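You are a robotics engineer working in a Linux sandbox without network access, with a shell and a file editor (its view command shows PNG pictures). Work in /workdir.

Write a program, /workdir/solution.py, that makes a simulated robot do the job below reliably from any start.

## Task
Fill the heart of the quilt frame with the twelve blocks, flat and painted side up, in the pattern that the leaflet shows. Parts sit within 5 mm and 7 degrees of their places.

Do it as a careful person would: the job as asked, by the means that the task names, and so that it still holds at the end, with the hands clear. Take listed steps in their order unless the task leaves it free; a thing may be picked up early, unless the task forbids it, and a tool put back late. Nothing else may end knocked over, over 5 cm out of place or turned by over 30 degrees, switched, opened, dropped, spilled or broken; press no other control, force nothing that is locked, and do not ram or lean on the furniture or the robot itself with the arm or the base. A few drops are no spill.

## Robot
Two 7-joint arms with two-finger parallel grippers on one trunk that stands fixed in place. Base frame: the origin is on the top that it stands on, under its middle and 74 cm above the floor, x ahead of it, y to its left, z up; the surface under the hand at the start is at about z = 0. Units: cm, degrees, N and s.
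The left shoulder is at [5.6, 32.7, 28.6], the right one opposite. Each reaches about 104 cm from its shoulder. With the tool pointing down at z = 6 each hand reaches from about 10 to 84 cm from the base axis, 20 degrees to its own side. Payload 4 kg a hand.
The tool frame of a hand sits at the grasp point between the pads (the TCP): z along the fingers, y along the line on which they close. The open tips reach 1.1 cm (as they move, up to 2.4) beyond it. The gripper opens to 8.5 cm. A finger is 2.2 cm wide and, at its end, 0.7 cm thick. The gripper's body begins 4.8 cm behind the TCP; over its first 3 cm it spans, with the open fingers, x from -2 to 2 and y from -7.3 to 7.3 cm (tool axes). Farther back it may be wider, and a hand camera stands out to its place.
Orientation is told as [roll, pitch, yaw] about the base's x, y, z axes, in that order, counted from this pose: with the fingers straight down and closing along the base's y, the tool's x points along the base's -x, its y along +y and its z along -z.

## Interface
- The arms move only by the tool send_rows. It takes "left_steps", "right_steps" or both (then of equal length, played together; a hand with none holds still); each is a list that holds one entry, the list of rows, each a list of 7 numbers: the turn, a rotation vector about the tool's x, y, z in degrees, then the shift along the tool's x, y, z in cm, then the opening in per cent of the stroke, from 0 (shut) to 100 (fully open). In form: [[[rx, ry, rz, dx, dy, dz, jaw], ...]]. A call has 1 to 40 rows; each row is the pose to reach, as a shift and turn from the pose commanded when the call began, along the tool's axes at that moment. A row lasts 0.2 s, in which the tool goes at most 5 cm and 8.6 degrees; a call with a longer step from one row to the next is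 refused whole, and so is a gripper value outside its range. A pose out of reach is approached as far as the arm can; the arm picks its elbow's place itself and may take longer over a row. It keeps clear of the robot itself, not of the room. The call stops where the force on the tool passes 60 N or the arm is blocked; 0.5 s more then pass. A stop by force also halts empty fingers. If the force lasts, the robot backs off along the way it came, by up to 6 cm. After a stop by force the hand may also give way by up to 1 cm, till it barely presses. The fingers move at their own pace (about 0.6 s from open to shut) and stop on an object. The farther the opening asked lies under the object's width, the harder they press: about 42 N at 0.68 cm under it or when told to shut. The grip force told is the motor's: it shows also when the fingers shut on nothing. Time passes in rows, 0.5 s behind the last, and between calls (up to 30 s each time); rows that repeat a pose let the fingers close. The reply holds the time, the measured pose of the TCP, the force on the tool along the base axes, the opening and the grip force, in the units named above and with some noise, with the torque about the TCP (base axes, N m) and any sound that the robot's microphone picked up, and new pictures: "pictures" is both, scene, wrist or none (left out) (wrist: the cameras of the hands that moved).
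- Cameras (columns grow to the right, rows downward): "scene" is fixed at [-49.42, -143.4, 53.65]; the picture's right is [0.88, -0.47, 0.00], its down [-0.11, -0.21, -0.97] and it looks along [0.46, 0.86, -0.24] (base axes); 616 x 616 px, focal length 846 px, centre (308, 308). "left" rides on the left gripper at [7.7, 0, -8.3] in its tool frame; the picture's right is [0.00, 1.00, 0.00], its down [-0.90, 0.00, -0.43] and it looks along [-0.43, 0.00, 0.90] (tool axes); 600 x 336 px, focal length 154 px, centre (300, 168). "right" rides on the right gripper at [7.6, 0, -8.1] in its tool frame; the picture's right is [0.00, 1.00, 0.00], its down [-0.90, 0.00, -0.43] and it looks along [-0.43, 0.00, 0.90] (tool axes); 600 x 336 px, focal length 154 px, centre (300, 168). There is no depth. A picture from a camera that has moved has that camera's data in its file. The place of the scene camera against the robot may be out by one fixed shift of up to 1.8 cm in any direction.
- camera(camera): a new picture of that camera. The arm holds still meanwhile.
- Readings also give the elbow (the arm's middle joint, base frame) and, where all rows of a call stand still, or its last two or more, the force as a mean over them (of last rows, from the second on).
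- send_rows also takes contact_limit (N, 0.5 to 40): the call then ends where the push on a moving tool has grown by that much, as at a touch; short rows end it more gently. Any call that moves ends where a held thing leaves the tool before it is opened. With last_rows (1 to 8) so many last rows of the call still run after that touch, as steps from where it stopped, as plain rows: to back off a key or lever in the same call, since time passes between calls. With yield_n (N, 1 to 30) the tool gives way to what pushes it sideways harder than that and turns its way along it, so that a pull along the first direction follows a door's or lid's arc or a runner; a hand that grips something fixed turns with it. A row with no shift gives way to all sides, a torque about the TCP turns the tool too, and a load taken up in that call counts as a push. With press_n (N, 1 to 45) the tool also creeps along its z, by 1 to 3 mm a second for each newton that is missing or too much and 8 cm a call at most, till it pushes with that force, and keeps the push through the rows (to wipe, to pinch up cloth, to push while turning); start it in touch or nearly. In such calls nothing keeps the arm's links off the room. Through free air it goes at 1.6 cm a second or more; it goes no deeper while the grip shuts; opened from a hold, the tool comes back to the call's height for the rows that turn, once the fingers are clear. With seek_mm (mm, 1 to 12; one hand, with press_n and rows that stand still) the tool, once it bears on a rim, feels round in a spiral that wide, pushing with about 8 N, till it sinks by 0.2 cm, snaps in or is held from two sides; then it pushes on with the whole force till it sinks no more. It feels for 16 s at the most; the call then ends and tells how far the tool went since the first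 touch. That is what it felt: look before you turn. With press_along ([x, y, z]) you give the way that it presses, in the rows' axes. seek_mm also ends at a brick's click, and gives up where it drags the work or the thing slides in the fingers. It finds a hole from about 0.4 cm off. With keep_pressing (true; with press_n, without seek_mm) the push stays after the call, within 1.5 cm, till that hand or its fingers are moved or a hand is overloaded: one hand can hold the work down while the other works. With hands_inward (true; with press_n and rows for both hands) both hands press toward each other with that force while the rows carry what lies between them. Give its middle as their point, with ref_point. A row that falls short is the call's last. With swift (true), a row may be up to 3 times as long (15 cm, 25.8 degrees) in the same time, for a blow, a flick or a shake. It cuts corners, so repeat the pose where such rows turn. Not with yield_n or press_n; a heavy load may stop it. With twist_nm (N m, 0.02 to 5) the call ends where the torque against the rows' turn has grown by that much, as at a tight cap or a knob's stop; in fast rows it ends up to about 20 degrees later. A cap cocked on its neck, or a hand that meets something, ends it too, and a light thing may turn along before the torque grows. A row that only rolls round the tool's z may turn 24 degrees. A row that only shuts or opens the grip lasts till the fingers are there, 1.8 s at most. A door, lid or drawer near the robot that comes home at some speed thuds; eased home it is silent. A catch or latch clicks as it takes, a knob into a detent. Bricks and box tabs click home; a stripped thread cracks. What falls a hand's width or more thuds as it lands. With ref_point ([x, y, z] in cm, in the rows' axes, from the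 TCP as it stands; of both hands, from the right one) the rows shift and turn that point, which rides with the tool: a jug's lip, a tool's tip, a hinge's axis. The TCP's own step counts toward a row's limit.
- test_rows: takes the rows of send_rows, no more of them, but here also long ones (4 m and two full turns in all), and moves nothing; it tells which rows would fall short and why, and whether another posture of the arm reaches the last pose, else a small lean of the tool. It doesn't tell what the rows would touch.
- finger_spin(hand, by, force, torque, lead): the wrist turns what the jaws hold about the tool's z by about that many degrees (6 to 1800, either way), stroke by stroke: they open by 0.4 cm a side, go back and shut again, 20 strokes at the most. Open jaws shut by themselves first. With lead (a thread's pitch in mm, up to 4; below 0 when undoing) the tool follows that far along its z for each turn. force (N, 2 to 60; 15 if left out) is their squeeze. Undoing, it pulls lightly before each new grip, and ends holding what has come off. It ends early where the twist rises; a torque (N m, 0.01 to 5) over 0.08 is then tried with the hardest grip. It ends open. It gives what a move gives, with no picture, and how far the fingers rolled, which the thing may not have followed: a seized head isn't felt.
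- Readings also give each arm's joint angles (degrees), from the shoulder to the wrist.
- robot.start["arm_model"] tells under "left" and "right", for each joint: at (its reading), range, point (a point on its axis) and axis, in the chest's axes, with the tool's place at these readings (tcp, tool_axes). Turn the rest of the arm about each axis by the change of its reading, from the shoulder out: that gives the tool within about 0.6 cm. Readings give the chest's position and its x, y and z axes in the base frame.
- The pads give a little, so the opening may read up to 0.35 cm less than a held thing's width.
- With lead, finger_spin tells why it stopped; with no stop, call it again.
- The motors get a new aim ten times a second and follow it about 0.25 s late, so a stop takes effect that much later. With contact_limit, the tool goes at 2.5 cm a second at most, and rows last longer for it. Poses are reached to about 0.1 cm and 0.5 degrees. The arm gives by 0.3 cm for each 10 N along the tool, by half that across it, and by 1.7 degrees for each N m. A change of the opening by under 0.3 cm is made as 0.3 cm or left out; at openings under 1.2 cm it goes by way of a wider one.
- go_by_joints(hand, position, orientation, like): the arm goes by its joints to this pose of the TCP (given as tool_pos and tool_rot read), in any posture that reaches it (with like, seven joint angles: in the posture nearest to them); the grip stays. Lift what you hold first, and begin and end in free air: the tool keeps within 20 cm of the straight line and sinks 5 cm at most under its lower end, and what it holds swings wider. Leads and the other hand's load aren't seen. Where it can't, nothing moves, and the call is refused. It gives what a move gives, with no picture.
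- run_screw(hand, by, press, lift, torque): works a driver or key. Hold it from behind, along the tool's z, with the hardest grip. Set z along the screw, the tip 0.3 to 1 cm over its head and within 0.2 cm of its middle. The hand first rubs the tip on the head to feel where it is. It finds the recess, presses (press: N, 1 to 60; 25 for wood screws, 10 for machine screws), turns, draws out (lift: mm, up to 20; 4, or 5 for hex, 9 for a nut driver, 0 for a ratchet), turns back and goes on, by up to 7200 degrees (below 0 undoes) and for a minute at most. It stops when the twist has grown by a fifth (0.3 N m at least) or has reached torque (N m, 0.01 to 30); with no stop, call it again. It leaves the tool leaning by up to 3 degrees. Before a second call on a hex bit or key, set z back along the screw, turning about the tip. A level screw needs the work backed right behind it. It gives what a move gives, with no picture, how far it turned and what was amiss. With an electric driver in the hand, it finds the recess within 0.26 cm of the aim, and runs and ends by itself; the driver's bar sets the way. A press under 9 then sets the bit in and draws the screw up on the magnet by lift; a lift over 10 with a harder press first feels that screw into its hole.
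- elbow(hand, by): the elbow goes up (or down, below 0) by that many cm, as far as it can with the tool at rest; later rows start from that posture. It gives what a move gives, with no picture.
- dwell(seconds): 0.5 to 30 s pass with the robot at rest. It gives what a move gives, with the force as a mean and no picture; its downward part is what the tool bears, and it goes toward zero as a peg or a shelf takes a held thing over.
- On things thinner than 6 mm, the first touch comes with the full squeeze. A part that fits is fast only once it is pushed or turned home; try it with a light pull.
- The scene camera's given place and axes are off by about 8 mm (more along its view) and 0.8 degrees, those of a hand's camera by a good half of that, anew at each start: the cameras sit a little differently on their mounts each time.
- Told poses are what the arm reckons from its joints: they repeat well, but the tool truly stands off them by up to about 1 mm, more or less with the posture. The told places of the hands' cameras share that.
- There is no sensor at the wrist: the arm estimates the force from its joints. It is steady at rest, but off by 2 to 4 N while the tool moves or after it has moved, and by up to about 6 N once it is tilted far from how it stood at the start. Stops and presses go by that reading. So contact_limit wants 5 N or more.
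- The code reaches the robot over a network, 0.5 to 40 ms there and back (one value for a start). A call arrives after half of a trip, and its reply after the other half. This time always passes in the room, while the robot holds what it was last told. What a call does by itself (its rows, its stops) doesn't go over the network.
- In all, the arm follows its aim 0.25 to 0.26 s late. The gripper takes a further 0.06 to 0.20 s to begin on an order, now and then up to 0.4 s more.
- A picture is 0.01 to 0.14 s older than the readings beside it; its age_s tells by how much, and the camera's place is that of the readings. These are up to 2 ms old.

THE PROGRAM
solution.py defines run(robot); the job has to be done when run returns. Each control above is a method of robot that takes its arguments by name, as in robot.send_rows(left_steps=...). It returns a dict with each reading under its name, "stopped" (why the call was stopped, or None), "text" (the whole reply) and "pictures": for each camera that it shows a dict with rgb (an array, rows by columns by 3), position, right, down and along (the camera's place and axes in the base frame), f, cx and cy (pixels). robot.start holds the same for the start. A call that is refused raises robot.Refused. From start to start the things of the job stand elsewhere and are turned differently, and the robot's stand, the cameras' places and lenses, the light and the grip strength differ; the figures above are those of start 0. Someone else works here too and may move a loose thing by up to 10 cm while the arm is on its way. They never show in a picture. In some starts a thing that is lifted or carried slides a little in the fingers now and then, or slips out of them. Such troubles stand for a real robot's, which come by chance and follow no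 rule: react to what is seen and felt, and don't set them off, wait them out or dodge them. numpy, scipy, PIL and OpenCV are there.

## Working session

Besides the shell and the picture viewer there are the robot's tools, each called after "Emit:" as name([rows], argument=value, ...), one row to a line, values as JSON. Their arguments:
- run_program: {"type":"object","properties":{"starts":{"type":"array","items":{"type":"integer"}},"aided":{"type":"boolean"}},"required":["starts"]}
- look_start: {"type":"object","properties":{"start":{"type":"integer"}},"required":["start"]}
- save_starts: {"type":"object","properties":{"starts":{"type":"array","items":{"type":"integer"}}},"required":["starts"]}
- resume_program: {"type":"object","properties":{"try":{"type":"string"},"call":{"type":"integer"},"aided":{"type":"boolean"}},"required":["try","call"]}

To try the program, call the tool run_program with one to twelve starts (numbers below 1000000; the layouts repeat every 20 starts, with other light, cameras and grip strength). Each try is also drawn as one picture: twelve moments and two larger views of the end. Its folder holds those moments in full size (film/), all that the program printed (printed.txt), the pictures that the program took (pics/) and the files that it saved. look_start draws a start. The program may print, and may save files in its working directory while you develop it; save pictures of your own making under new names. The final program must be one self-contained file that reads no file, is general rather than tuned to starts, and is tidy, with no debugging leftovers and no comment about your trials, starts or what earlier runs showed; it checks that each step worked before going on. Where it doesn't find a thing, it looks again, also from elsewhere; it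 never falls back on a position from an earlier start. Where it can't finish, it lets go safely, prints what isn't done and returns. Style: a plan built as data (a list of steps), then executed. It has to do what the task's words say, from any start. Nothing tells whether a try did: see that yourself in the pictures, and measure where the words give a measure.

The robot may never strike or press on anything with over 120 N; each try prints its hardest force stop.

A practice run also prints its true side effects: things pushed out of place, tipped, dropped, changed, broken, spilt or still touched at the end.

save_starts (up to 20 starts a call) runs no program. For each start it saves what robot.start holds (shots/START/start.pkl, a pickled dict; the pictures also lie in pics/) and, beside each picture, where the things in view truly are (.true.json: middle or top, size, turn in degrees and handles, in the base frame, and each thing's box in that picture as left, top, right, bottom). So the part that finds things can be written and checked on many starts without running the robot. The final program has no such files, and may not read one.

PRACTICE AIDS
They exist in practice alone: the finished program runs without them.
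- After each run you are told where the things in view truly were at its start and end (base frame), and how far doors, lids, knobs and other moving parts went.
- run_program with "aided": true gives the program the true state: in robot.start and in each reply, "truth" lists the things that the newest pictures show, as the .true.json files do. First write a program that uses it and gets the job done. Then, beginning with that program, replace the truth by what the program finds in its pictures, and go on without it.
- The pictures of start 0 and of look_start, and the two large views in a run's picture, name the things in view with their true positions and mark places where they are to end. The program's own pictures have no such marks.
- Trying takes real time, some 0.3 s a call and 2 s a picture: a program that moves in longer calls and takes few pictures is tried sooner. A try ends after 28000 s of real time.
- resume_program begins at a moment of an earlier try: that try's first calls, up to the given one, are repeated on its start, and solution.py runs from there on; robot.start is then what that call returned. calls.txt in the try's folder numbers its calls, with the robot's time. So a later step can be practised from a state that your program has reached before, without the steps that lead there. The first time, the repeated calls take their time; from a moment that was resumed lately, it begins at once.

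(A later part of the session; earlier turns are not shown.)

```bash
cd /workdir && sed -n 1280,1570p solution.py
```

```text
    first = np.minimum(to_blocks, 0.45 * eagerness) - 0.2 * off
    second = np.minimum(to_rim, 0.25 * eagerness) - 0.25 * off + 0.15 * np.minimum(to_blocks, 0.05)
    return [pose(*shifts[np.argmax(score)]) @ slot.place for score in (first, second)]


# ---------------------------------------------------------------- what lies where

@dataclass(eq=False)
class Block:
    """A block that lies flat on the table."""
    kind: Kind
    place: np.ndarray
    grain: float = np.inf       # of the picture that showed it


@dataclass(eq=False)
class Stray:
    """A block that may lie anyhow near a spot."""
    kind: Kind
    spot: np.ndarray


class Survey:
    """What is known of the table, and the looking that keeps it up to date."""

    def __init__(self, room, arms):
        self.room, self.arms = room, arms
        self.overviews = [arm.first_view for arm in arms]
        self.loose = []
        self.strays = []
        self.lost = []          # strays that have been looked for in vain
        self.laid = {}          # for each filled slot, its block's place in the frame
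        self.bare = np.zeros(MAP.shape[:2], bool)       # where the table has been seen bare

    def look_at(self, spot, height, arms, earlier=(), slant=0):
        """Take a picture from about slant cm beside a spot, if possible with the hand turned otherwise than for the earlier ones."""
        ways = np.array(list(itertools.product(range(0, 360, 45), (-10, -2, 6, 14), (-16, -8, 0, 8, 16))))
        goals = [pose(*spot, height, yaw=yaw) @ pose(ahead, aside) @ DOWN for yaw, ahead, aside in ways]
        askew = 0.8 * (ways[:, 1] - 4) ** 2 + (0.4 + 0.1 * slant) * (ways[:, 2] - slant) ** 2
        for view in earlier:
            askew += 8 * np.maximum(80 - abs((ways[:, 0] - numbers(view.tool @ DOWN)[5] + 180) % 360 - 180), 0)
        choices = []
        for arm in arms:
            which, joints, costs = arm.options(goals)
            choices += zip(costs + askew[which] + 0.4 * effort(joints, arm.joints), itertools.repeat(arm), joints)
        for _, arm, joints in sorted(choices, key=lambda choice: choice[0])[:60:10]:
            with suppress(NoWay):
                arm.travel(joints)
                return arm.look()
        raise NoWay("no hand gets over that spot")

    # -------- the room and the cameras

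    def find_furniture(self, views):
        self.room.corner = find_corner(views)
        self.room.leaflets = find_leaflets(views, self.room.corner)
        if self.room.frame is None:
            self.room.frame = find_frame(views, self.room.bodies())

    def size_up_room(self):
        """Find the walls, the leaflets and the frame, and a place for each arm to wait in."""
        self.find_furniture(self.overviews)
        for arm in self.arms:
            arm.choose_home()

    def calibrate_camera(self, arm):
        """Look at the same things from several sides, and work out how the hand's camera sits on its mount."""
        base = arm.chain.shoulder[:2]
        middle = np.array([35.0, 0.0]) if self.room.frame is None else self.room.frame[:2, 3]
        outward = unit(middle - base)
        reach = np.clip(np.linalg.norm(middle - base) - 6, 36, 52)
        views = []
        for farther, aside, height in ((-10, 0, 21), (2, 11, 16), (2, -11, 16), (8, 0, 19), (-8, -12, 15), (-8, 12, 15), (14, 8, 17)):
            with suppress(NoWay):
                views.append(self.look_at(base + outward * (reach + farther) + outward[::-1] * [-aside, aside], height, [arm], views[-2:]))
                self.overviews.append(views[-1])
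                self.find_furniture(self.overviews)
                if len(views) >= 3 and all([self.refine_camera(arm, views) for _ in range(3)][1:]):
                    return
        raise Trouble(f"the {arm.side} camera's pictures don't agree")

    def refine_camera(self, arm, views):
        sightings = [seen for view in views for seen in find_blocks(view, self.room.bodies())]
        for view in views if self.room.frame is not None else []:
            if apart(view.eye, self.room.frame) < 35:
                seen = fit(view, FRAME, self.room.frame, (1, 1, 1, 1, 1, 3), view.hidden(self.room.bodies()[1:]), WIDE)
                if seen.agreement() > 0.7 and seen.edges.sought > 60:
                    seen.place = level(seen.place, 0)
                    sightings.append(seen)
        groups = gather(sightings, 2.2 if arm.camera.calibrated else 3.5)
        doubt = calibrate(arm.camera, groups)
        arm.camera.calibrated = doubt.max() < 0.15
        for group in groups:
            if group[0].shape is FRAME:
                self.room.frame = group[0].place
        return arm.camera.calibrated

    def take_stock(self):
        """Go through the pictures again with the calibrated cameras."""
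        self.room.doubt = 0.2
        self.size_up_room()
        if all(self.sight_frame(view) is None for view in reversed(self.overviews)):
            self.find_frame_again()
        for view in self.overviews:
            self.take_in(view)

    # -------- the frame and the blocks in it

    def leaflets(self):
        return [leaflet_corners(foot) for foot in self.room.leaflets]

    def loads(self):
        return [carried(arm.load.block(arm.tool), arm.load.kind.corners) for arm in self.arms if arm.load]

    def sight_frame(self, view):
        """The frame's pose as this picture has it, which takes out what the arm is off by in this posture; or None."""
        if self.room.frame is None:
            return None
        laid = [carried(self.room.frame @ place, slot.kind.corners) for slot, place in self.laid.items()]
        hidden = view.hidden(self.leaflets() + self.loads() + laid)
        for reaches in (NEAR, WIDE):
            seen = fit(view, FRAME, self.room.frame, (0.5, 0.5, 0.1, 0.1, 0.1, 2), hidden, reaches)
            if seen.agreement() > 0.65 and seen.doubt[:2].max() < 0.09:
                self.room.frame = level(seen.place, 0)
                return seen.place
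        return None

    def find_frame_again(self):
        """Look for the frame from higher up, around where it last was."""
        near = np.array([35.0, 0.0]) if self.room.frame is None else self.room.frame[:2, 3]
        views = []
        for shift in ((0, 0), (0, 10), (0, -10), (-10, 0), (0, 35), (0, -35), (0, 60)):
            with suppress(NoWay):
                views.append(self.look_at(near + shift, 20, self.arms, views[-1:]))
                if (frame := find_frame(views, self.leaflets() + self.loads())) is not None:
                    self.room.frame = frame
                if self.sight_frame(views[-1]) is not None:
                    return
        raise Trouble("the frame is not to be seen")

    def check_laid(self, view, frame):
        """Measure the blocks in the frame and take those that lie amiss for strays; give the slots that are seen to be right."""
        hidden, right = view.hidden(self.loads()), []
        for slot, place in list(self.laid.items()):
            seen = fit(view, slot.kind, frame @ place, (0.15, 0.15, 0.02, 0.05, 0.05, 2), hidden, (2.5, 1.5))
            if seen.grain > 0.16 or seen.edges.sought < 20:
                continue
            agreement = seen.agreement(2 * PLAY)
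            if agreement < 0.9:
                shifted = fit(view, slot.kind, frame @ place, (0.5, 0.5, 0.02, 0.05, 0.05, 6), hidden, WIDE)
                if shifted.agreement(2 * PLAY) > agreement + 0.1:
                    seen, agreement = shifted, shifted.agreement(2 * PLAY)
            new = level(between(frame, seen.place), FLOOR + THICK)
            if agreement > 0.75 and seen.doubt[:2].max() < 0.04:
                self.laid[slot] = new
                right.append(slot)
            if agreement < 0.6 or not slot.holds(self.laid[slot]):
                self.distrust(slot)
        return [slot for slot in right if slot in self.laid]

    def distrust(self, slot):
        self.strays.append(Stray(slot.kind, (self.room.frame @ self.laid.pop(slot))[:2, 3]))

    def inspect(self):
        """Look at the heart from several sides till every block has been seen to lie right; tell whether all do."""
        unseen, views = set(SLOTS), []
        while unseen and len(views) < 5 and not self.strays:
            spot = np.mean([(self.room.frame @ slot.place)[:2, 3] for slot in unseen], 0)
            views.append(self.look_at(spot, 13, self.arms, views[-2:]))
            if (frame := self.sight_frame(views[-1])) is None:
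                self.find_frame_again()
            else:
                unseen -= set(self.check_laid(views[-1], frame))
        for slot in unseen if not self.strays else ():
            self.distrust(slot)
        return not self.strays

    # -------- the blocks on the table

    def take_in(self, view):
        """Bring the list of loose blocks and the map of the bare table up to date; give the blocks in sight."""
        bodies = self.room.bodies() + self.loads()
        self.bare |= view.chart("table", 0, bodies) > 0.5
        table = view.colours["table"] & ~view.hidden(bodies)

        def gone(block):
            column, row = np.round(view.pixels(block.place[:3, 3])).astype(int)
            patch = table[max(row - 1, 0):max(row + 2, 0), max(column - 1, 0):max(column + 2, 0)]
            return view.grain(block.place[:3, 3]) < 0.3 and patch.sum() > 7

        self.loose = [block for block in self.loose if not gone(block)]
        sightings = find_blocks(view, bodies)
        for seen in sightings:
            known = [block for block in self.loose if apart(block.place, seen.place) < 2.2]
            if all(seen.grain < 1.3 * block.grain or apart(block.place, seen.place) > 1 for block in known):
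                self.loose = [block for block in self.loose if block not in known] + [Block(seen.shape, seen.place, seen.grain)]
        return sightings

    def look_again(self, arm, block):
        """Look at a block from over it; give it as it now lies, or None if it is no longer there as it was."""
        view = arm.look()
        self.take_in(view)
        kind, hidden = block.kind, view.hidden(self.room.bodies())
        found = [other for other in self.loose if other.kind is kind and apart(other.place, block.place) < 1.2]
        self.loose = [other for other in self.loose if other not in found]
        guess = kind.like(found[0].place, block.place) if found else block.place
        seen = fit(view, kind, guess, (0.3, 0.3, 0.02, 0.01, 0.01, 4), hidden)
        change = numbers(between(block.place, seen.place))
        if seen.agreement() < 0.65 or seen.doubt[:2].max() > 0.12:
            self.strays.append(Stray(kind, block.place[:2, 3]))
            return None
        self.loose.append(Block(kind, level(seen.place, THICK), seen.grain))
        return self.loose[-1] if abs(change[5]) < 8 else None

    def work_area(self):
        """The cells of the map where blocks may lie."""
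        beyond = MAP - self.room.corner
        area = self.room.on_table(MAP) & (beyond[..., 1] > -105)
        return area & (self.room.distance(raised(MAP, 1.0)) > 0) & (self.room.height(raised(MAP, 3.0)) > 0)

    def find(self, kind):
        """The loose blocks of that kind; if none is known, look wherever the table hasn't been seen bare."""
        passed = np.zeros(MAP.shape[:2], bool)
        for count in range(14):
            if blocks := [block for block in self.loose if block.kind is kind]:
                return blocks
            unknown = self.work_area() & ~self.bare & ~passed
            spot = MAP.reshape(-1, 2)[np.argmax(cv2.GaussianBlur(unknown.astype(np.float32), (0, 0), 5 / CELL) * unknown)]
            passed |= np.linalg.norm(MAP - spot, axis=-1) < 11
            with suppress(NoWay):
                self.take_in(self.look_at(spot, 17 + count % 3 * 2, self.arms))
        self.bare[:] = False
        raise Trouble(f"no {kind.name} block is to be seen")

    def relief(self, without=None):
        """The frame and the blocks that are known to lie flat."""
        frame = self.room.frame
        prisms = [(block.kind.lying(block.place), THICK, block.kind.colour, "wood") for block in self.loose if block is not without]
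        prisms += [(carried(frame, raised(BORDER, 0))[:, :2], RIM, "dark", "dark"), (carried(frame, raised(HEART, 0))[:, :2], FLOOR, "wood", "wood")]
        return Relief(prisms + [(slot.kind.lying(frame @ place), FLOOR + THICK, slot.kind.colour, "wood") for slot, place in self.laid.items()])

    def free_spots(self, radius, near, count):
        """Spots of bare table in the open, where both arms get to if possible, the handiest first."""
        free = self.bare & self.work_area() & (self.relief().level(MAP) == 0)
        for stray in self.strays:
            free &= np.linalg.norm(MAP - stray.spot, axis=-1) > 5
        width = cv2.distanceTransform(free.astype(np.uint8), cv2.DIST_L2, 5) * CELL
        costs = 0.3 * np.linalg.norm(MAP - near, axis=-1) + 4 * np.maximum(14 - self.room.distance(raised(MAP, 12.0)), 0)
        for arm in self.arms:
            costs += np.maximum(abs(np.linalg.norm(MAP - arm.chain.shoulder[:2], axis=-1) - 48) - 16, 0)
        costs = np.where(width > radius, costs + 3 * np.maximum(radius + 3 - width, 0), np.inf)
        spots = []
        while len(spots) < count and np.isfinite(costs.min()):
            spots.append(MAP.reshape(-1, 2)[np.argmin(costs)])
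            costs[np.linalg.norm(MAP - spots[-1], axis=-1) < 8] = np.inf
        return spots

    def lacks(self, kind):
        """Whether a block of that kind is not accounted for."""
        known = [*self.loose, *self.laid, *(arm.load for arm in self.arms if arm.load)]
        return sum(thing.kind is kind for thing in known) < sum(slot.kind is kind for slot in SLOTS)

    def recall_lost(self):
        self.strays += [stray for stray in self.lost if self.lacks(stray.kind)]
        self.lost = []

    def locate(self, stray):
        """Look at a stray from several sides; give its pose, or None if it lies flat on the table or is not there."""
        kind, views, sightings = stray.kind, [], []

        def doubtful(block):
            """A block that is raised or tilted seems to lie elsewhere from each side."""
            return (block.kind is kind and np.linalg.norm(block.place[:2, 3] - stray.spot) < STRAY_RANGE
                    and sum(apart(block.place, seen.place) < 0.45 for seen in sightings) < 2)

        for height in (15, 14, 13):
            views.append(self.look_at(stray.spot, height, self.arms, views, slant=8))
            if np.linalg.norm(stray.spot - self.room.frame[:2, 3]) < 20:
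                self.sight_frame(views[-1])
            sightings += self.take_in(views[-1])
            if len(views) > 1:
                self.loose = [block for block in self.loose if not doubtful(block)]
                if not self.lacks(kind):
                    return None
        place = find_stray(kind, stray.spot, views, self.relief(), self.leaflets())
        if place is not None and slope(place) < 6 and abs(place[2, 3] - THICK) < 0.35:
            self.loose.append(Block(kind, level(place, THICK)))
            return None
        return place
```

```bash
cd /workdir && sed -n 1570,1950p solution.py
```

```text
# ---------------------------------------------------------------- the job

ROUNDS = 30         # of work on one slot
SETBACKS = 7        # that are borne on one slot
OVER_BARE_TABLE = Room.CLUTTER + 0.6     # the hand may go this much lower than planned where nothing lies
SQUEEZE = 1.0       # the fingers are told to shut this far under a block's width


class Job:
    """The handling of the blocks."""

    def __init__(self, robot):
        self.room = Room()
        left, right = self.arms = [Arm(robot, side, self.room) for side in ("left", "right")]
        left.other, right.other = right, left
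        self.survey = Survey(self.room, self.arms)
        self.setbacks, self.easings = 0, Counter()

    # -------- taking and putting

    def pick(self, arm, grip, place):
        """From over a block, take it and lift it."""
        kind, low = grip.kind, grip.low(place)
        stopped = arm.steer(low @ pose(z=-1.5)) or arm.steer(low, step=0.3, contact_limit=8)
        if not stopped:
            arm.set_opening(grip.width - SQUEEZE)
        width = arm.opening
        if stopped or abs(width - grip.width) > 0.3:
            self.survey.strays.append(Stray(kind, place[:2, 3]))
            self.let_go(arm, grip.width + SPARE)
            raise Trouble(stopped or f"the fingers shut to {width} cm on the {kind.name} block")
        # A square is counted so that its x axis runs between the fingers, like that of the others.
        turn = max(kind.turns, key=lambda turn: abs((turn @ grip.place)[1, 1]))
        arm.load = Grip(kind, turn @ grip.place, grip.width, grip.cost)
        arm.rise()

    def fetch(self, block, move):
        """Take a loose block over the move's target; tell whether it lay as the move expected."""
        arm, grip = move.arm, move.grip
        arm.set_opening(grip.width + SPARE)
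        arm.travel(move.over_source)
        block = self.survey.look_again(arm, block)
        if block is None or not grip.fits(block.place, self.survey.relief(block)):
            return False
        self.survey.loose.remove(block)
        self.pick(arm, grip, block.place)
        arm.travel(move.over_target)
        return True

    @staticmethod
    def let_go(arm, opening):
        """Open the fingers and draw them back."""
        arm.load = None
        arm.set_opening(opening)
        arm.steer(arm.aim @ pose(z=-1.8), step=0.6)

    def set_down(self, arm, target):
        """From over a target on the table, put the block in the fingers there."""
        grip = arm.load
        arm.steer(lifted(grip.low(grip.kind.like(target, grip.block(arm.tool))), -0.1), step=0.3, contact_limit=6)
        place = grip.block(arm.tool)
        self.let_go(arm, grip.width + SPARE)
        if slope(place) < 3 and place[2, 3] < THICK + 0.3:
            self.survey.loose.append(Block(grip.kind, level(place, THICK)))
        else:
            self.survey.strays.append(Stray(grip.kind, place[:2, 3]))
        arm.rise()

    def places_on_table(self, kind, near, count):
        spots = self.survey.free_spots(max(kind.radius + 1.5, 5), near[:2, 3], count)
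        return [pose(*spot, yaw=yaw) for spot in spots for yaw in range(0, 360, 45)]

    def stands(self, kind, near, count):
        """Poses in which to let a block go on free spots, all raised by OVER_BARE_TABLE, and their costs."""
        choices = list(itertools.product(self.places_on_table(kind, near, count), attitudes_of(kind)))
        return [lifted(place @ lean, OVER_BARE_TABLE) for place, (lean, _) in choices], [cost for _, (_, cost) in choices]

    def put_away(self, arm):
        """Put the block in the fingers on a free spot of the table, as nearly flat as the grip allows."""
        grip = arm.load
        stands, costs = map(np.array, self.stands(grip.kind, grip.block(arm.tool), 4))
        handy = [i for i, stand in enumerate(stands) if slope(grip.low(stand) @ DOWN) < 65]
        stands, costs = stands[handy], costs[handy]
        which, joints, awkward = arm.options([grip.high(stand) for stand in stands], [grip.low(stand) for stand in stands])
        for i in np.argsort(costs[which] + awkward + 0.5 * effort(joints, arm.joints))[:120:10]:
            with suppress(NoWay):
                arm.travel(joints[i])
                return self.set_down(arm, lifted(stands[which[i]], -OVER_BARE_TABLE))
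        raise NoWay(f"there is no free spot for the {grip.kind.name} block")

    # -------- sliding with the fingertips

    def hover_to_slide(self, tops, shifts):
        """Take a hand over a block, ready for the first of the shifts that one can make: the arm, its touch and the shift.

        The first of the points on the block's top is over its middle; the others serve only for pulling.
        """
        tools = [pose(pitch=lean, yaw=yaw) @ DOWN for yaw in range(0, 360, 15) for lean in (0, 12, -12, 25, -25, 40, 55, 65)]
        touches = np.array([touching(top, tool) for top in tops for tool in tools])
        highs, offsets = lifted(touches, max(CRUISE + 1.5 - tops[0][2], 2)), np.repeat(tops - tops[0], len(tools), 0)
        awkward = 600 * (1 + touches[:, 2, 2]) + 20 * np.linalg.norm(offsets, axis=1)
        usable = [(arm, np.unique(arm.options(highs, touches)[0])) for arm in self.arms]
        for shift in shifts:
            moved, choices = shift @ touches, []
            pulling = (offsets * unit((moved - touches)[:, :3, 3])).sum(1) >= 0.7 * np.linalg.norm(offsets, axis=1)
            for arm, some in usable:
                some = some[pulling[some]]
                which, joints, costs = arm.options(highs[some], touches[some], (touches + moved)[some] / 2, moved[some])
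                choices += zip(costs + 0.3 * effort(joints, arm.joints) + awkward[some[which]], itertools.repeat(arm), joints, some[which])
            for _, arm, joints, which in sorted(choices, key=lambda choice: choice[0])[:30:6]:
                with suppress(NoWay):
                    arm.set_opening(0)
                    arm.travel(joints)
                    return arm, touches[which], shift
        raise NoWay("no hand gets at the block")

    @staticmethod
    def press(arm, touch):
        """Lower the shut fingertips on a block; tell how much higher than expected they meet it."""
        arm.set_opening(0)
        if not arm.steer(lifted(touch, 1.0), step=0.5, contact_limit=8):
            arm.steer(lifted(touch, -0.12), step=0.12, contact_limit=8)
        return arm.tool[2, 3] - touch[2, 3]

    def slide(self, arm, touch, shift):
        """Move a block along under the fingertips."""
        pressing = lifted(touch, self.press(arm, touch) - 0.25)
        arm.steer(pressing, step=0.15)
        arm.steer(shift @ pressing, step=0.4, contact_limit=20)
        arm.steer(lifted(arm.aim, 1.5), step=0.75)

    def shifts_into_the_open(self, kind, place, relief):
        """The straight ways to slide a block, first those after which a hand takes it most easily."""
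        columns = np.concatenate([arm.chain.column for arm in self.arms])
        points, top = carried(place, kind.skin), kind.top(place)

        def openness(points):
            return np.minimum(self.room.distance(points), ball_distance(points, columns))

        def overlap(points):
            return np.maximum(relief.level(points) - points[..., 2] - 0.25, 0).mean(-1).max()

        def ease(place):
            if slope(place) > 10:
                grips = any_grips_of(kind, place, relief)[::3]
            else:
                grips = [grip for grip in grips_of(kind, (0, 20, -20, 42)) if grip.fits(place, relief)]
            ways = [arm.options([grip.high(place) for grip in grips], [grip.low(place) for grip in grips]) for arm in self.arms]
            return min([700] + [grips[i].cost + cost for which, _, costs in ways for i, cost in zip(which, costs)])

        scored = []
        for way, length in itertools.product(raised(COMPASS[::5], 0), (1.5, 4, 8, 14)):
            swept = points + np.linspace(0.5, length, 12)[:, None, None] * way
            if (overlap(swept) <= overlap(points) + 0.002 and openness(swept).min() > min(openness(points).min(), 1) - 0.1
                    and self.room.on_table(swept).all()):
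                shift = pose(*length * way)
                scored.append((ease(shift @ place) - 8 * min(openness(top[None] + length * way + [0, 0, 9])[0], 14) + 3 * length, shift))
        return [shift for _, shift in sorted(scored, key=lambda entry: entry[0])]

    def draw_out(self, block):
        """Slide a loose block that the fingers can't get around into the open."""
        kind, place = block.kind, block.place
        ends = [raised(kind.middle[:2] * 0.35 + corner * 0.65, 0) for corner in kind.outline if abs(corner[0]) > 3]
        shifts = self.shifts_into_the_open(kind, place, self.survey.relief(block))
        arm, touch, shift = self.hover_to_slide(np.array([kind.top(place), *(carried(place, end) for end in ends)]), shifts)
        self.slide(arm, touch, shift)
        self.survey.loose.remove(block)
        self.survey.strays.append(Stray(kind, (shift @ place)[:2, 3]))

    # -------- laying

    @staticmethod
    def measure_load(arm, view):
        """See that the block sits in the fingers as it was taken, and take up what little it is off."""
        grip = arm.load
        seen = fit(view, grip.kind, grip.block(arm.tool), (0.025, 0.02, 0.05, 0.1, 0.5, 0.3), view.hidden(margin=3))
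        if seen.agreement() < 0.6:
            raise Trouble(f"the {grip.kind.name} block has slid in the fingers")
        grip.place = between(seen.place, arm.tool)

    def insert(self, arm, slot):
        """From over its slot, lower the block in the fingers beside the laid ones, push it up to them and sink it."""
        kind, grip, survey = slot.kind, arm.load, self.survey
        for eagerness in (1, 1.4, 0.6):
            view = arm.look()
            if (frame := survey.sight_frame(view)) is None:
                survey.find_frame_again()
                raise Trouble("the frame is not where it was")
            self.measure_load(arm, view)
            survey.check_laid(view, frame)
            if survey.strays:
                raise Trouble("a block in the frame lies amiss")
            turn = between(frame @ slot.place, kind.like(frame @ slot.place, grip.block(arm.tool)))
            first, second, last = (frame @ place @ turn for place in (
                *way_in(slot, [other.kind.lying(place) for other, place in survey.laid.items()], eagerness), slot.place))
            if not arm.reaches(grip.low(last)):
                raise Trouble(f"the hand can't lay the {kind.name} block from here")
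            deep = all(grip.fits(place, survey.relief()) for place in (second, last))
            height = 0.04 if deep else min(grip.bite + 0.08, RIM - FLOOR - 0.1)
            over_rim = RIM - FLOOR + 0.3
            arm.steer(grip.low(lifted(first, THICK + 0.4)), step=0.5)
            stopped = arm.steer(grip.low(lifted(first, over_rim)), step=0.25, contact_limit=7)
            if not stopped:
                arm.steer(grip.low(lifted(second, over_rim)), step=0.15, contact_limit=7)
                stopped = arm.steer(grip.low(lifted(second, height)), step=0.15, contact_limit=7)
            if not stopped or grip.block(arm.tool)[2, 3] < last[2, 3] + height + 0.05:
                break
            arm.rise()
        else:
            raise Trouble(f"the {slot.name} block meets something on its way in")
        if deep:
            arm.steer(grip.low(lifted(last, height)), step=0.1, contact_limit=7)
        place = level(between(frame, grip.block(arm.tool) @ np.linalg.inv(turn)), FLOOR + THICK)
        survey.laid[slot] = place
        self.let_go(arm, grip.width + 0.6)
        self.press_home(arm, slot, frame @ place)

    def press_home(self, arm, slot, place):
        """Press on a block in its slot, and feel and see whether it lies flat there."""
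        high = self.press(arm, touching(slot.kind.top(place), arm.aim))
        arm.rise(2)
        arm.set_opening(slot.kind.width + SPARE)
        if high > 0.22:
            return self.survey.distrust(slot)
        view = arm.look()
        if (frame := self.survey.sight_frame(view)) is None:
            return self.survey.find_frame_again()
        self.survey.check_laid(view, frame)

    def easiest(self, moves):
        """The easiest of the moves for which the way is free; after each setback, another one."""
        moves = sorted(moves, key=lambda move: move.cost)[:12]
        skipped = self.setbacks % max(len(moves), 1)
        return next((move for move in moves[skipped:] + moves[:skipped] if move.has_way()), None)

    def moves_into(self, slot, source, relief):
        grips = [grip for grip in grips_of(slot.kind, LAYING_TILTS) if grip.fits(source, relief)]
        return moves_of(self.arms, grips, source, [self.room.frame @ slot.place @ turn for turn in slot.kind.turns])

    def staging_move(self, block, slot, most):
        """A move to a free spot, from which the block gets to its slot at no more than that cost; or None."""
        relief = self.survey.relief(block)
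        grips = [grip for grip in grips_of(block.kind) if grip.fits(block.place, relief)]
        targets = [lifted(place, THICK) for place in self.places_on_table(block.kind, block.place, 4)]
        best = {}
        for move in moves_of(self.arms, grips, block.place, targets):
            best.setdefault(id(move.target), move)
        moves = []
        for move in list(best.values())[:16]:
            onward = self.moves_into(slot, move.target, relief)
            if onward and onward[0].cost < most:
                move.cost += onward[0].cost
                moves.append(move)
        return self.easiest(moves)

    def advance(self, slot):
        """Bring a block into the slot, or else to where it can be taken there from."""
        blocks = self.survey.find(slot.kind)
        sources = {move: block for block in blocks for move in self.moves_into(slot, block.place, self.survey.relief(block))}
        move = self.easiest(sources)
        block = sources.get(move, blocks[self.setbacks % len(blocks)])
        if (not move or move.cost > 220) and (staging := self.staging_move(block, slot, move.cost - 80 if move else np.inf)):
            if self.fetch(block, staging):
                self.set_down(staging.arm, staging.target)
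        elif not move:
            self.draw_out(block)
        elif self.fetch(block, move):
            self.insert(move.arm, slot)

    # -------- putting right

    def retrieve(self, stray):
        """Bring a stray one stage nearer to lying flat, in its slot or on the table."""
        kind, survey = stray.kind, self.survey
        place = survey.locate(stray)
        if place is None:
            survey.lost += [stray] * survey.lacks(kind)
            return survey.strays.remove(stray)
        stray.spot = kind.top(place)[:2]
        for slot in (slot for slot in SLOTS if slot.kind is kind and slot not in survey.laid):
            goal = kind.like(self.room.frame @ slot.place, place)
            if self.easings[slot] < 3 and apart(place, goal) < 2 and np.trace(between(goal, place)) > 3.85 and place[2, 3] < goal[2, 3] + 1.2:
                self.easings[slot] += 1
                return self.ease_in(stray, slot, place, goal)
        relief = survey.relief()
        move = self.easiest(moves_of(self.arms, any_grips_of(kind, place, relief), place, *self.stands(kind, place, 1)))
        if not move:
            return self.slide(*self.hover_to_slide(kind.top(place)[None], self.shifts_into_the_open(kind, place, relief)))
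        move.arm.set_opening(move.grip.width + SPARE)
        move.arm.travel(move.over_source)
        survey.strays.remove(stray)
        self.pick(move.arm, move.grip, place)
        move.arm.travel(move.over_target)
        self.set_down(move.arm, lifted(move.target, -OVER_BARE_TABLE))

    def ease_in(self, stray, slot, place, goal):
        """Slide a block that lies partly in its slot home, a little farther where it hangs on an edge."""
        kind = slot.kind
        downhill = unit(place[:2, 2]) * 0.2 if slope(place) > 2 else (0, 0)
        shift = pose(*downhill) @ level(goal, 0) @ np.linalg.inv(level(place @ pose(z=-THICK), 0))
        arm, touch, shift = self.hover_to_slide(kind.top(place)[None], [shift])
        self.slide(arm, touch, shift)
        self.survey.strays.remove(stray)
        self.survey.laid[slot] = slot.place
        self.press_home(arm, slot, goal)

    # -------- the steps of the plan

    def lay(self, slot):
        """Fill a slot, and put right whatever goes wrong on the way."""
        self.setbacks, self.easings = 0, Counter()
        for _ in range(ROUNDS):
            holding = [arm for arm in self.arms if arm.load]
            empty = [due for due in SLOTS[:SLOTS.index(slot) + 1] if due not in self.survey.laid]
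            try:
                if holding:
                    self.put_away(holding[0])
                elif self.survey.strays:
                    self.retrieve(self.survey.strays[-1])
                elif empty:
                    self.advance(empty[0])
                else:
                    return
            except Slipped as slip:
                self.survey.strays.append(Stray(slip.kind, slip.spot))
            except Trouble as trouble:
                self.survey.recall_lost()
                self.setbacks += 1
                if self.setbacks > SETBACKS:
                    raise
        raise Trouble("it doesn't come to lie in its slot")

    def check_pattern(self):
        for _ in range(3):
            if self.survey.inspect():
                return
            self.lay(SLOTS[-1])
        raise Trouble("not all blocks are seen to lie in their slots")

    def clear_hands(self):
        """Put down whatever the hands hold, and take them away from the work."""
        for arm in self.arms:
            with suppress(Trouble):
                if arm.load:
                    self.put_away(arm)
            with suppress(Trouble):
                if arm.load:
                    self.set_down(arm, level(arm.load.block(arm.tool), THICK))
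            arm.rise(3)
        for arm in self.arms:
            with suppress(NoWay):
                arm.go_home()


def run(robot):
    job = Job(robot)
    survey, (left, right) = job.survey, job.arms
    plan = [("size up the room", survey.size_up_room),
            ("calibrate the right camera", survey.calibrate_camera, right),
            ("calibrate the left camera", survey.calibrate_camera, left),
            ("find the frame and the blocks", survey.take_stock),
            *[(f"lay the {slot.name} block", job.lay, slot) for slot in SLOTS],
            ("check the pattern", job.check_pattern),
            ("take the hands away", job.clear_hands)]
    for done, (name, step, *arguments) in enumerate(plan):
        try:
            step(*arguments)
        except Trouble as trouble:
            print(f"Could not {name}: {trouble}.")
            print("Not done: " + "; ".join(name for name, *_ in plan[done:-1]) + ".")
            with suppress(Trouble):
                job.clear_hands()
            return
    print("All twelve blocks lie in the heart.")
```

```bash
cd /workdir && ls; ls shots | tr '\n' ' '; ls shots/0 shots/0/pics; awk 'length>120' solution.py | wc -l; awk 'length>130' solution.py | wc -l; python3 -m pyflakes solution.py 2>&1 | head; python3 -m pylint --version 2>&1 | head -1; grep -n 'trace(' src/[a-h]_*.py | wc -l; grep -n 'trace(' src/[a-h]_*.py
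```

```text
build.sh
mont.py
motion0.py
pics
runs
shots
solution.py
src
start0
tmp
0 1 10 11 12 13 14 15 16 17 18 19 2 3 4 5 6 7 8 9 shots/0:
pics
start.pkl

shots/0/pics:
000_left.json
000_left.png
000_left.true.json
000_right.json
000_right.png
000_right.true.json
000_scene.json
000_scene.png
000_scene.true.json
57
19
python3.13: No module named pyflakes
python3.13: No module named pylint
23
src/b_parts.py:117:        return max((place @ turn for turn in self.turns), key=lambda same: np.trace(between(same, other)))
src/c_vision.py:303:            turn = max(seen.shape.turns, key=lambda turn: np.trace(between(starts[i] @ turn, seen.place)))
src/c_vision.py:433:    trace("   rough", numbers(best), "borne %.1f denied %.1f edges %.1f sunk %.2f" % (borne_out, denied, edges, relief.sunk(kind, best[None])[0]), len(clues), np.sort(values)[::-1][[0, -1]])
src/g_survey.py:56:        trace("room", self.room.corner, [numbers(l)[[0, 1, 5]] for l in self.room.leaflets], None if self.room.frame is None else numbers(self.room.frame)[[0, 1, 5]], len(self.loose))
src/g_survey.py:94:        trace("calibrated", arm.side, numbers(arm.camera.error), doubt, [(g[0].shape is FRAME, len(g)) for g in groups if g[0].shape is FRAME], len(groups))
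src/g_survey.py:122:            trace("frame", numbers(between(self.room.frame, seen.place)), "doubt", seen.doubt[[0, 1, 5]], "agree %.2f" % seen.agreement(), seen.edges.sought)
src/g_survey.py:154:            trace("   laid", slot.name, (numbers(new) - numbers(slot.place))[[0, 1]], "yaw %.1f" % numbers(between(slot.place, new))[5], "change", (numbers(new) - numbers(place))[[0, 1, 5]], "agree %.2f" % agreement, seen.edges.sought, "doubt %.3f" % seen.doubt[:2].max())
src/g_survey.py:163:        trace("DISTRUST", slot.name)
src/g_survey.py:211:        trace("block", kind.name, numbers(seen.place)[[0, 1, 5]], "off", change[[0, 1, 5]], "agree %.2f" % seen.agreement(), seen.edges.sought, "doubt", seen.doubt[[0, 1, 5]])
src/g_survey.py:233:            trace("search", kind.name, spot)
src/h_job.py:30:        trace("gripped", width, numbers(between(low, arm.tool)))
src/h_job.py:43:        trace("fetch", grip.kind.name, arm.side, "lean %.0f" % slope(grip.place @ DOWN), "cost %.0f" % move.cost, move.over_source.round(), move.over_target.round())
src/h_job.py:66:        trace("set down", grip.kind.name, numbers(place))
src/h_job.py:119:                    trace("slide", arm.side, tops[0], offsets[which], (moved - touches)[which, :3, 3], "lean %.0f" % slope(touches[which] @ DOWN), joints.round())
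src/h_job.py:129:        trace("press %.2f" % (arm.tool[2, 3] - touch[2, 3]))
src/h_job.py:137:        trace("slid", (arm.tool - touch)[:3, 3])
src/h_job.py:185:        trace("load", numbers(between(grip.block(arm.tool), seen.place)), "agree %.2f" % seen.agreement(), seen.edges.sought)
src/h_job.py:215:            trace("insert", slot.name, "bite %.2f height %.2f" % (grip.bite, height), "miss", numbers(between(lifted(second, height), grip.block(arm.tool))), stopped)
src/h_job.py:286:        trace("stray", kind.name, stray.spot, None if place is None else numbers(place))
src/h_job.py:293:            if self.easings[slot] < 3 and apart(place, goal) < 2 and np.trace(between(goal, place)) > 3.85 and place[2, 3] < goal[2, 3] + 1.2:
src/h_job.py:300:        trace("retrieve", move.arm.side, "width", move.grip.width, "lean %.0f" % slope(move.grip.low(place) @ DOWN), "to", numbers(move.target), "cost %.0f" % move.cost)
src/h_job.py:337:                trace("SLIPPED", slip, slip.spot)
src/h_job.py:340:                trace("TROUBLE", trouble)
```

```bash
cd /workdir && awk 'length>120 {print FILENAME":"FNR": "length": "$0}' src/[a-h]_*.py | grep -v 'trace(' ; cat tmp/sub.py; cat src/z_dev.py
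```

```text
src/b_parts.py:66: 139:         rings = [np.linspace(a, b, int(np.linalg.norm(b - a) / 0.6) + 1, endpoint=False) for a, b in zip(outline, np.roll(outline, -1, 0))]
src/c_vision.py:27: 121:     place[:3, :3] = Rotation.from_matrix(np.stack([picture[axis] for axis in ("right", "down", "along")], 1)).as_matrix()
src/c_vision.py:143: 123:     profiles = np.stack([map_coordinates(view.rgb[..., c], [spots[..., 1], spots[..., 0]], order=1, mode="nearest").mean(2)
src/c_vision.py:191: 121:     """The kind of block of that colour, with x, y and yaw, that is most like a convex outline, and how far it is off."""
src/c_vision.py:309: 132:         return np.concatenate([np.zeros(0)] + [edges.misses(places[i] @ turn, edges.view.told @ error) for i, turn, edges in terms])
src/c_vision.py:322: 122:     """Things that lie flat on the table, from above. Each is an outline, a level and the colours of its top and sides."""
src/c_vision.py:326: 122:         self.levels, self.tops, self.sides = map(np.array, zip((0.0, "table", "table"), *(entry[1:] for entry in prisms)))
src/c_vision.py:329: 128:             cv2.fillPoly(self.map, [np.round((outline - MAP[0, 0])[:, ::-1] / self.FINE * 16).astype(np.int32)], index, shift=4)
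src/c_vision.py:332: 121:         cells = np.clip(np.round((points[..., :2] - MAP[0, 0]) / self.FINE).astype(int), 0, np.array(self.map.shape) - 1)
src/c_vision.py:364: 134:         self.wood, self.paint = (cv2.GaussianBlur(np.where(shows[name], 1.0 - explained, -0.4 - 0.6 * explained) * visible, (0, 0), 1)
src/c_vision.py:386: 133:         """For each pose of a block: the area that the picture bears out, the area that it denies, and the edges' length it shows."""
src/c_vision.py:392: 121:         return np.maximum(gains, 0).sum(1), np.maximum(-gains, 0).sum(1), ((self.lines[pixels] - 0.2) * facing) @ lengths
src/d_arm.py:10: 136:     [(1, 3, 0.0, s, 5.0) for s in (-2.3, 2.3)] + [(1, 3, t, 0, r) for t, r in ((.2, 5.8), (.35, 5.2), (.5, 4.9), (.65, 5.2), (.8, 5.8))]
src/d_arm.py:11: 128:     + [(3, 5, 0.0, s, 5.0) for s in (-2.3, 2.3)] + [(3, 5, t, 0, r) for t, r in ((.25, 5.5), (.45, 4.7), (.63, 4.1), (.8, 4.4))]
src/d_arm.py:17: 129:                                               (0, 4.4, -3.5, 2.3), (0, 3.2, -0.6, 1.4), (0, 2.5, 1.3, 1.1)] for side in (-1, 1)])
src/d_arm.py:85: 128:         angles = np.degrees(np.c_[twists(upper), bend, twists(fore.transpose(0, 2, 1) @ goals[which, :3, :3] @ self.upright.T)])
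src/e_motion.py:115: 122:         to_upper_arm = (np.linalg.norm(hand[:, :, None] - centres[:, None, UPPER_ARM], axis=-1) - RADII[UPPER_ARM]).min(2)
src/e_motion.py:122: 125:         """Whether the joints can go straight from the first postures to the last; near the way's ends, less room will do."""
src/e_motion.py:135: 129:         """Leave out postures that take a joint nearly all round, or the upper arm through the vertical where that is blocked."""
src/e_motion.py:141: 132:         low = self.stops[(swung(self.stops) < 30) & (self.chain.forward(self.stops)[0][:, 2, 3] < 15) & self.attainable(self.stops)]
src/e_motion.py:153: 125:         crowding = [np.clip(8 - (ball_distance(needed, self.body(home)) - RADII[::2]).min(1), 0, 8).mean() for home in homes]
src/e_motion.py:154: 125:         costs = 300 * np.array(crowding) + 0.4 * effort(homes, self.joints) + 0.5 * swung(homes) + 8 * np.maximum(5 - gap, 0)
src/e_motion.py:160: 127:         self.home = next((home for home in homes[np.argsort(costs)[:8]] if self.route(self.joints, home, others)), self.joints)
src/e_motion.py:215: 122:         """The straight way of the joints between two postures, in parts along which the tool goes nearly straight too."""
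src/e_motion.py:225: 137:         return reached[0] and self.chain.slack(joints)[0] > 1 and self.clearance(joints, self.other.body(self.other.joints))[0][0] > -0.5
src/e_motion.py:242: 123:         The robot may report a lost block only in the call after the one whose readings showed it; that call is made again.
src/e_motion.py:303: 123:                 count = int(max(np.linalg.norm((row - rows[-1])[:3]) / 5, np.linalg.norm((row - rows[-1])[3:]) / step)) + 1
src/e_motion.py:305: 121:             return {f"{self.side}_steps": [[[*row.tolist(), self.jaw] for row in rows[1:] + rows[-1:] * rest]], **limits}
src/f_grips.py:47: 131:         grips.append(Grip(kind, lowest_corner @ pose(-side * 1.1, 0, FINGERTIP) @ DOWN, kind.width, TILTS[tilt] + 15 * abs(shift)))
src/f_grips.py:60: 125:             deepest_first = (Grip(kind, towards @ pose(z=surface - depth + FINGERTIP) @ DOWN, width, 0.03 * lean ** 2 + cost)
src/f_grips.py:96: 131:         return arm.route(arm.joints, self.over_source, others) and arm.route(self.over_source, self.over_target, others, self.grip)
src/f_grips.py:105: 129:         pairs = [(i, j) for i in np.unique(taken) for j, target in enumerate(targets) if slope(grips[i].low(target) @ DOWN) < 65]
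src/f_grips.py:106: 145:         left, over_target, target_cost = arm.options([grips[i].high(targets[j]) for i, j in pairs], [grips[i].low(targets[j]) for i, j in pairs])
src/g_survey.py:33: 133:         """Take a picture from about slant cm beside a spot, if possible with the hand turned otherwise than for the earlier ones."""
src/g_survey.py:71: 134:         for farther, aside, height in ((-10, 0, 21), (2, 11, 16), (2, -11, 16), (8, 0, 19), (-8, -12, 15), (-8, 12, 15), (14, 8, 17)):
src/g_survey.py:73: 139:                 views.append(self.look_at(base + outward * (reach + farther) + outward[::-1] * [-aside, aside], height, [arm], views[-2:]))
src/g_survey.py:142: 129:         """Measure the blocks in the frame and take those that lie amiss for strays; give the slots that are seen to be right."""
src/g_survey.py:198: 128:                 self.loose = [block for block in self.loose if block not in known] + [Block(seen.shape, seen.place, seen.grain)]
src/g_survey.py:231: 122:             spot = MAP.reshape(-1, 2)[np.argmax(cv2.GaussianBlur(unknown.astype(np.float32), (0, 0), 5 / CELL) * unknown)]
src/g_survey.py:242: 132:         prisms = [(block.kind.lying(block.place), THICK, block.kind.colour, "wood") for block in self.loose if block is not without]
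src/g_survey.py:243: 149:         prisms += [(carried(frame, raised(BORDER, 0))[:, :2], RIM, "dark", "dark"), (carried(frame, raised(HEART, 0))[:, :2], FLOOR, "wood", "wood")]
src/g_survey.py:244: 144:         return Relief(prisms + [(slot.kind.lying(frame @ place), FLOOR + THICK, slot.kind.colour, "wood") for slot, place in self.laid.items()])
src/g_survey.py:252: 121:         costs = 0.3 * np.linalg.norm(MAP - near, axis=-1) + 4 * np.maximum(14 - self.room.distance(raised(MAP, 12.0)), 0)
src/h_job.py:81: 122:         return [lifted(place @ lean, OVER_BARE_TABLE) for place, (lean, _) in choices], [cost for _, (_, cost) in choices]
src/h_job.py:89: 123:         which, joints, awkward = arm.options([grip.high(stand) for stand in stands], [grip.low(stand) for stand in stands])
src/h_job.py:99: 123:         """Take a hand over a block, ready for the first of the shifts that one can make: the arm, its touch and the shift.
src/h_job.py:103: 125:         tools = [pose(pitch=lean, yaw=yaw) @ DOWN for yaw in range(0, 360, 15) for lean in (0, 12, -12, 25, -25, 40, 55, 65)]
src/h_job.py:114: 139:                 choices += zip(costs + 0.3 * effort(joints, arm.joints) + awkward[some[which]], itertools.repeat(arm), joints, some[which])
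src/h_job.py:156: 128:             ways = [arm.options([grip.high(place) for grip in grips], [grip.low(place) for grip in grips]) for arm in self.arms]
src/h_job.py:162: 122:             if (overlap(swept) <= overlap(points) + 0.002 and openness(swept).min() > min(openness(points).min(), 1) - 0.1
src/h_job.py:165: 137:                 scored.append((ease(shift @ place) - 8 * min(openness(top[None] + length * way + [0, 0, 9])[0], 14) + 3 * length, shift))
src/h_job.py:173: 124:         arm, touch, shift = self.hover_to_slide(np.array([kind.top(place), *(carried(place, end) for end in ends)]), shifts)
src/h_job.py:204: 121:                 *way_in(slot, [other.kind.lying(place) for other, place in survey.laid.items()], eagerness), slot.place))
src/h_job.py:269: 125:         sources = {move: block for block in blocks for move in self.moves_into(slot, block.place, self.survey.relief(block))}
src/h_job.py:272: 125:         if (not move or move.cost > 220) and (staging := self.staging_move(block, slot, move.cost - 80 if move else np.inf)):
src/h_job.py:299: 122:             return self.slide(*self.hover_to_slide(kind.top(place)[None], self.shifts_into_the_open(kind, place, relief)))
def sub(path, old, new, count=1):
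    path='/workdir/src/'+path; s=open(path).read(); assert s.count(old)==count, (path, old, s.count(old)); open(path,'w').write(s.replace(old,new))
def between_marks(path, a, b, new):
    path='/workdir/src/'+path; s=open(path).read(); i=s.index(a); j=s.index(b,i); open(path,'w').write(s[:i]+new+s[j:])


import pickle, time, traceback
np.set_printoptions(precision=2, suppress=True, linewidth=200)
_LOG, _T = [], []
def trace(*a):
    line = f"[{len(_LOG)}] " + " ".join(str(x) for x in a); _T.append(line)
    if globals().get("ECHO"): print(line)
class _Rec:
    def __init__(s, robot): s.r = robot; s.start = robot.start; s.Refused = robot.Refused
    def __getattr__(s, name):
        def call(**kw):
            try: rep = getattr(s.r, name)(**kw)
            except s.Refused as e:
                _LOG.append((name, kw, str(e))); trace("REFUSED", name, str(e)[:200]); raise
            keep = dict(rep); keep["pictures"] = {k: {**p, "rgb": cv2.imencode(".png", p["rgb"])[1]} for k, p in rep.get("pictures", {}).items()}
            _LOG.append((name, kw, keep))
            if rep.get("stopped"): trace("STOPPED", name, rep["stopped"][:160])
            if name == "go_by_joints" and abs(np.array(rep[kw["hand"] + "_joint angles"]) - kw["like"]).max() > 4: trace("POSTURE OFF", np.array(rep[kw["hand"] + "_joint angles"]) - kw["like"])
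            for line in rep.get("text", "").split("\n"):
                if any(w in line for w in ("sound", "thud", "short")): trace("TEXT", line[:160])
            return rep
        return call
_run = run
def run(robot):
    t0 = time.process_time()
    try: _run(_Rec(robot))
    except Exception: print(traceback.format_exc()[-700:])
    finally:
        pickle.dump((robot.start, _LOG), open("log.pkl", "wb")); open("trace.txt", "w").write("\n".join(_T) + "\n")
        print("cpu %.0f" % (time.process_time() - t0))
```

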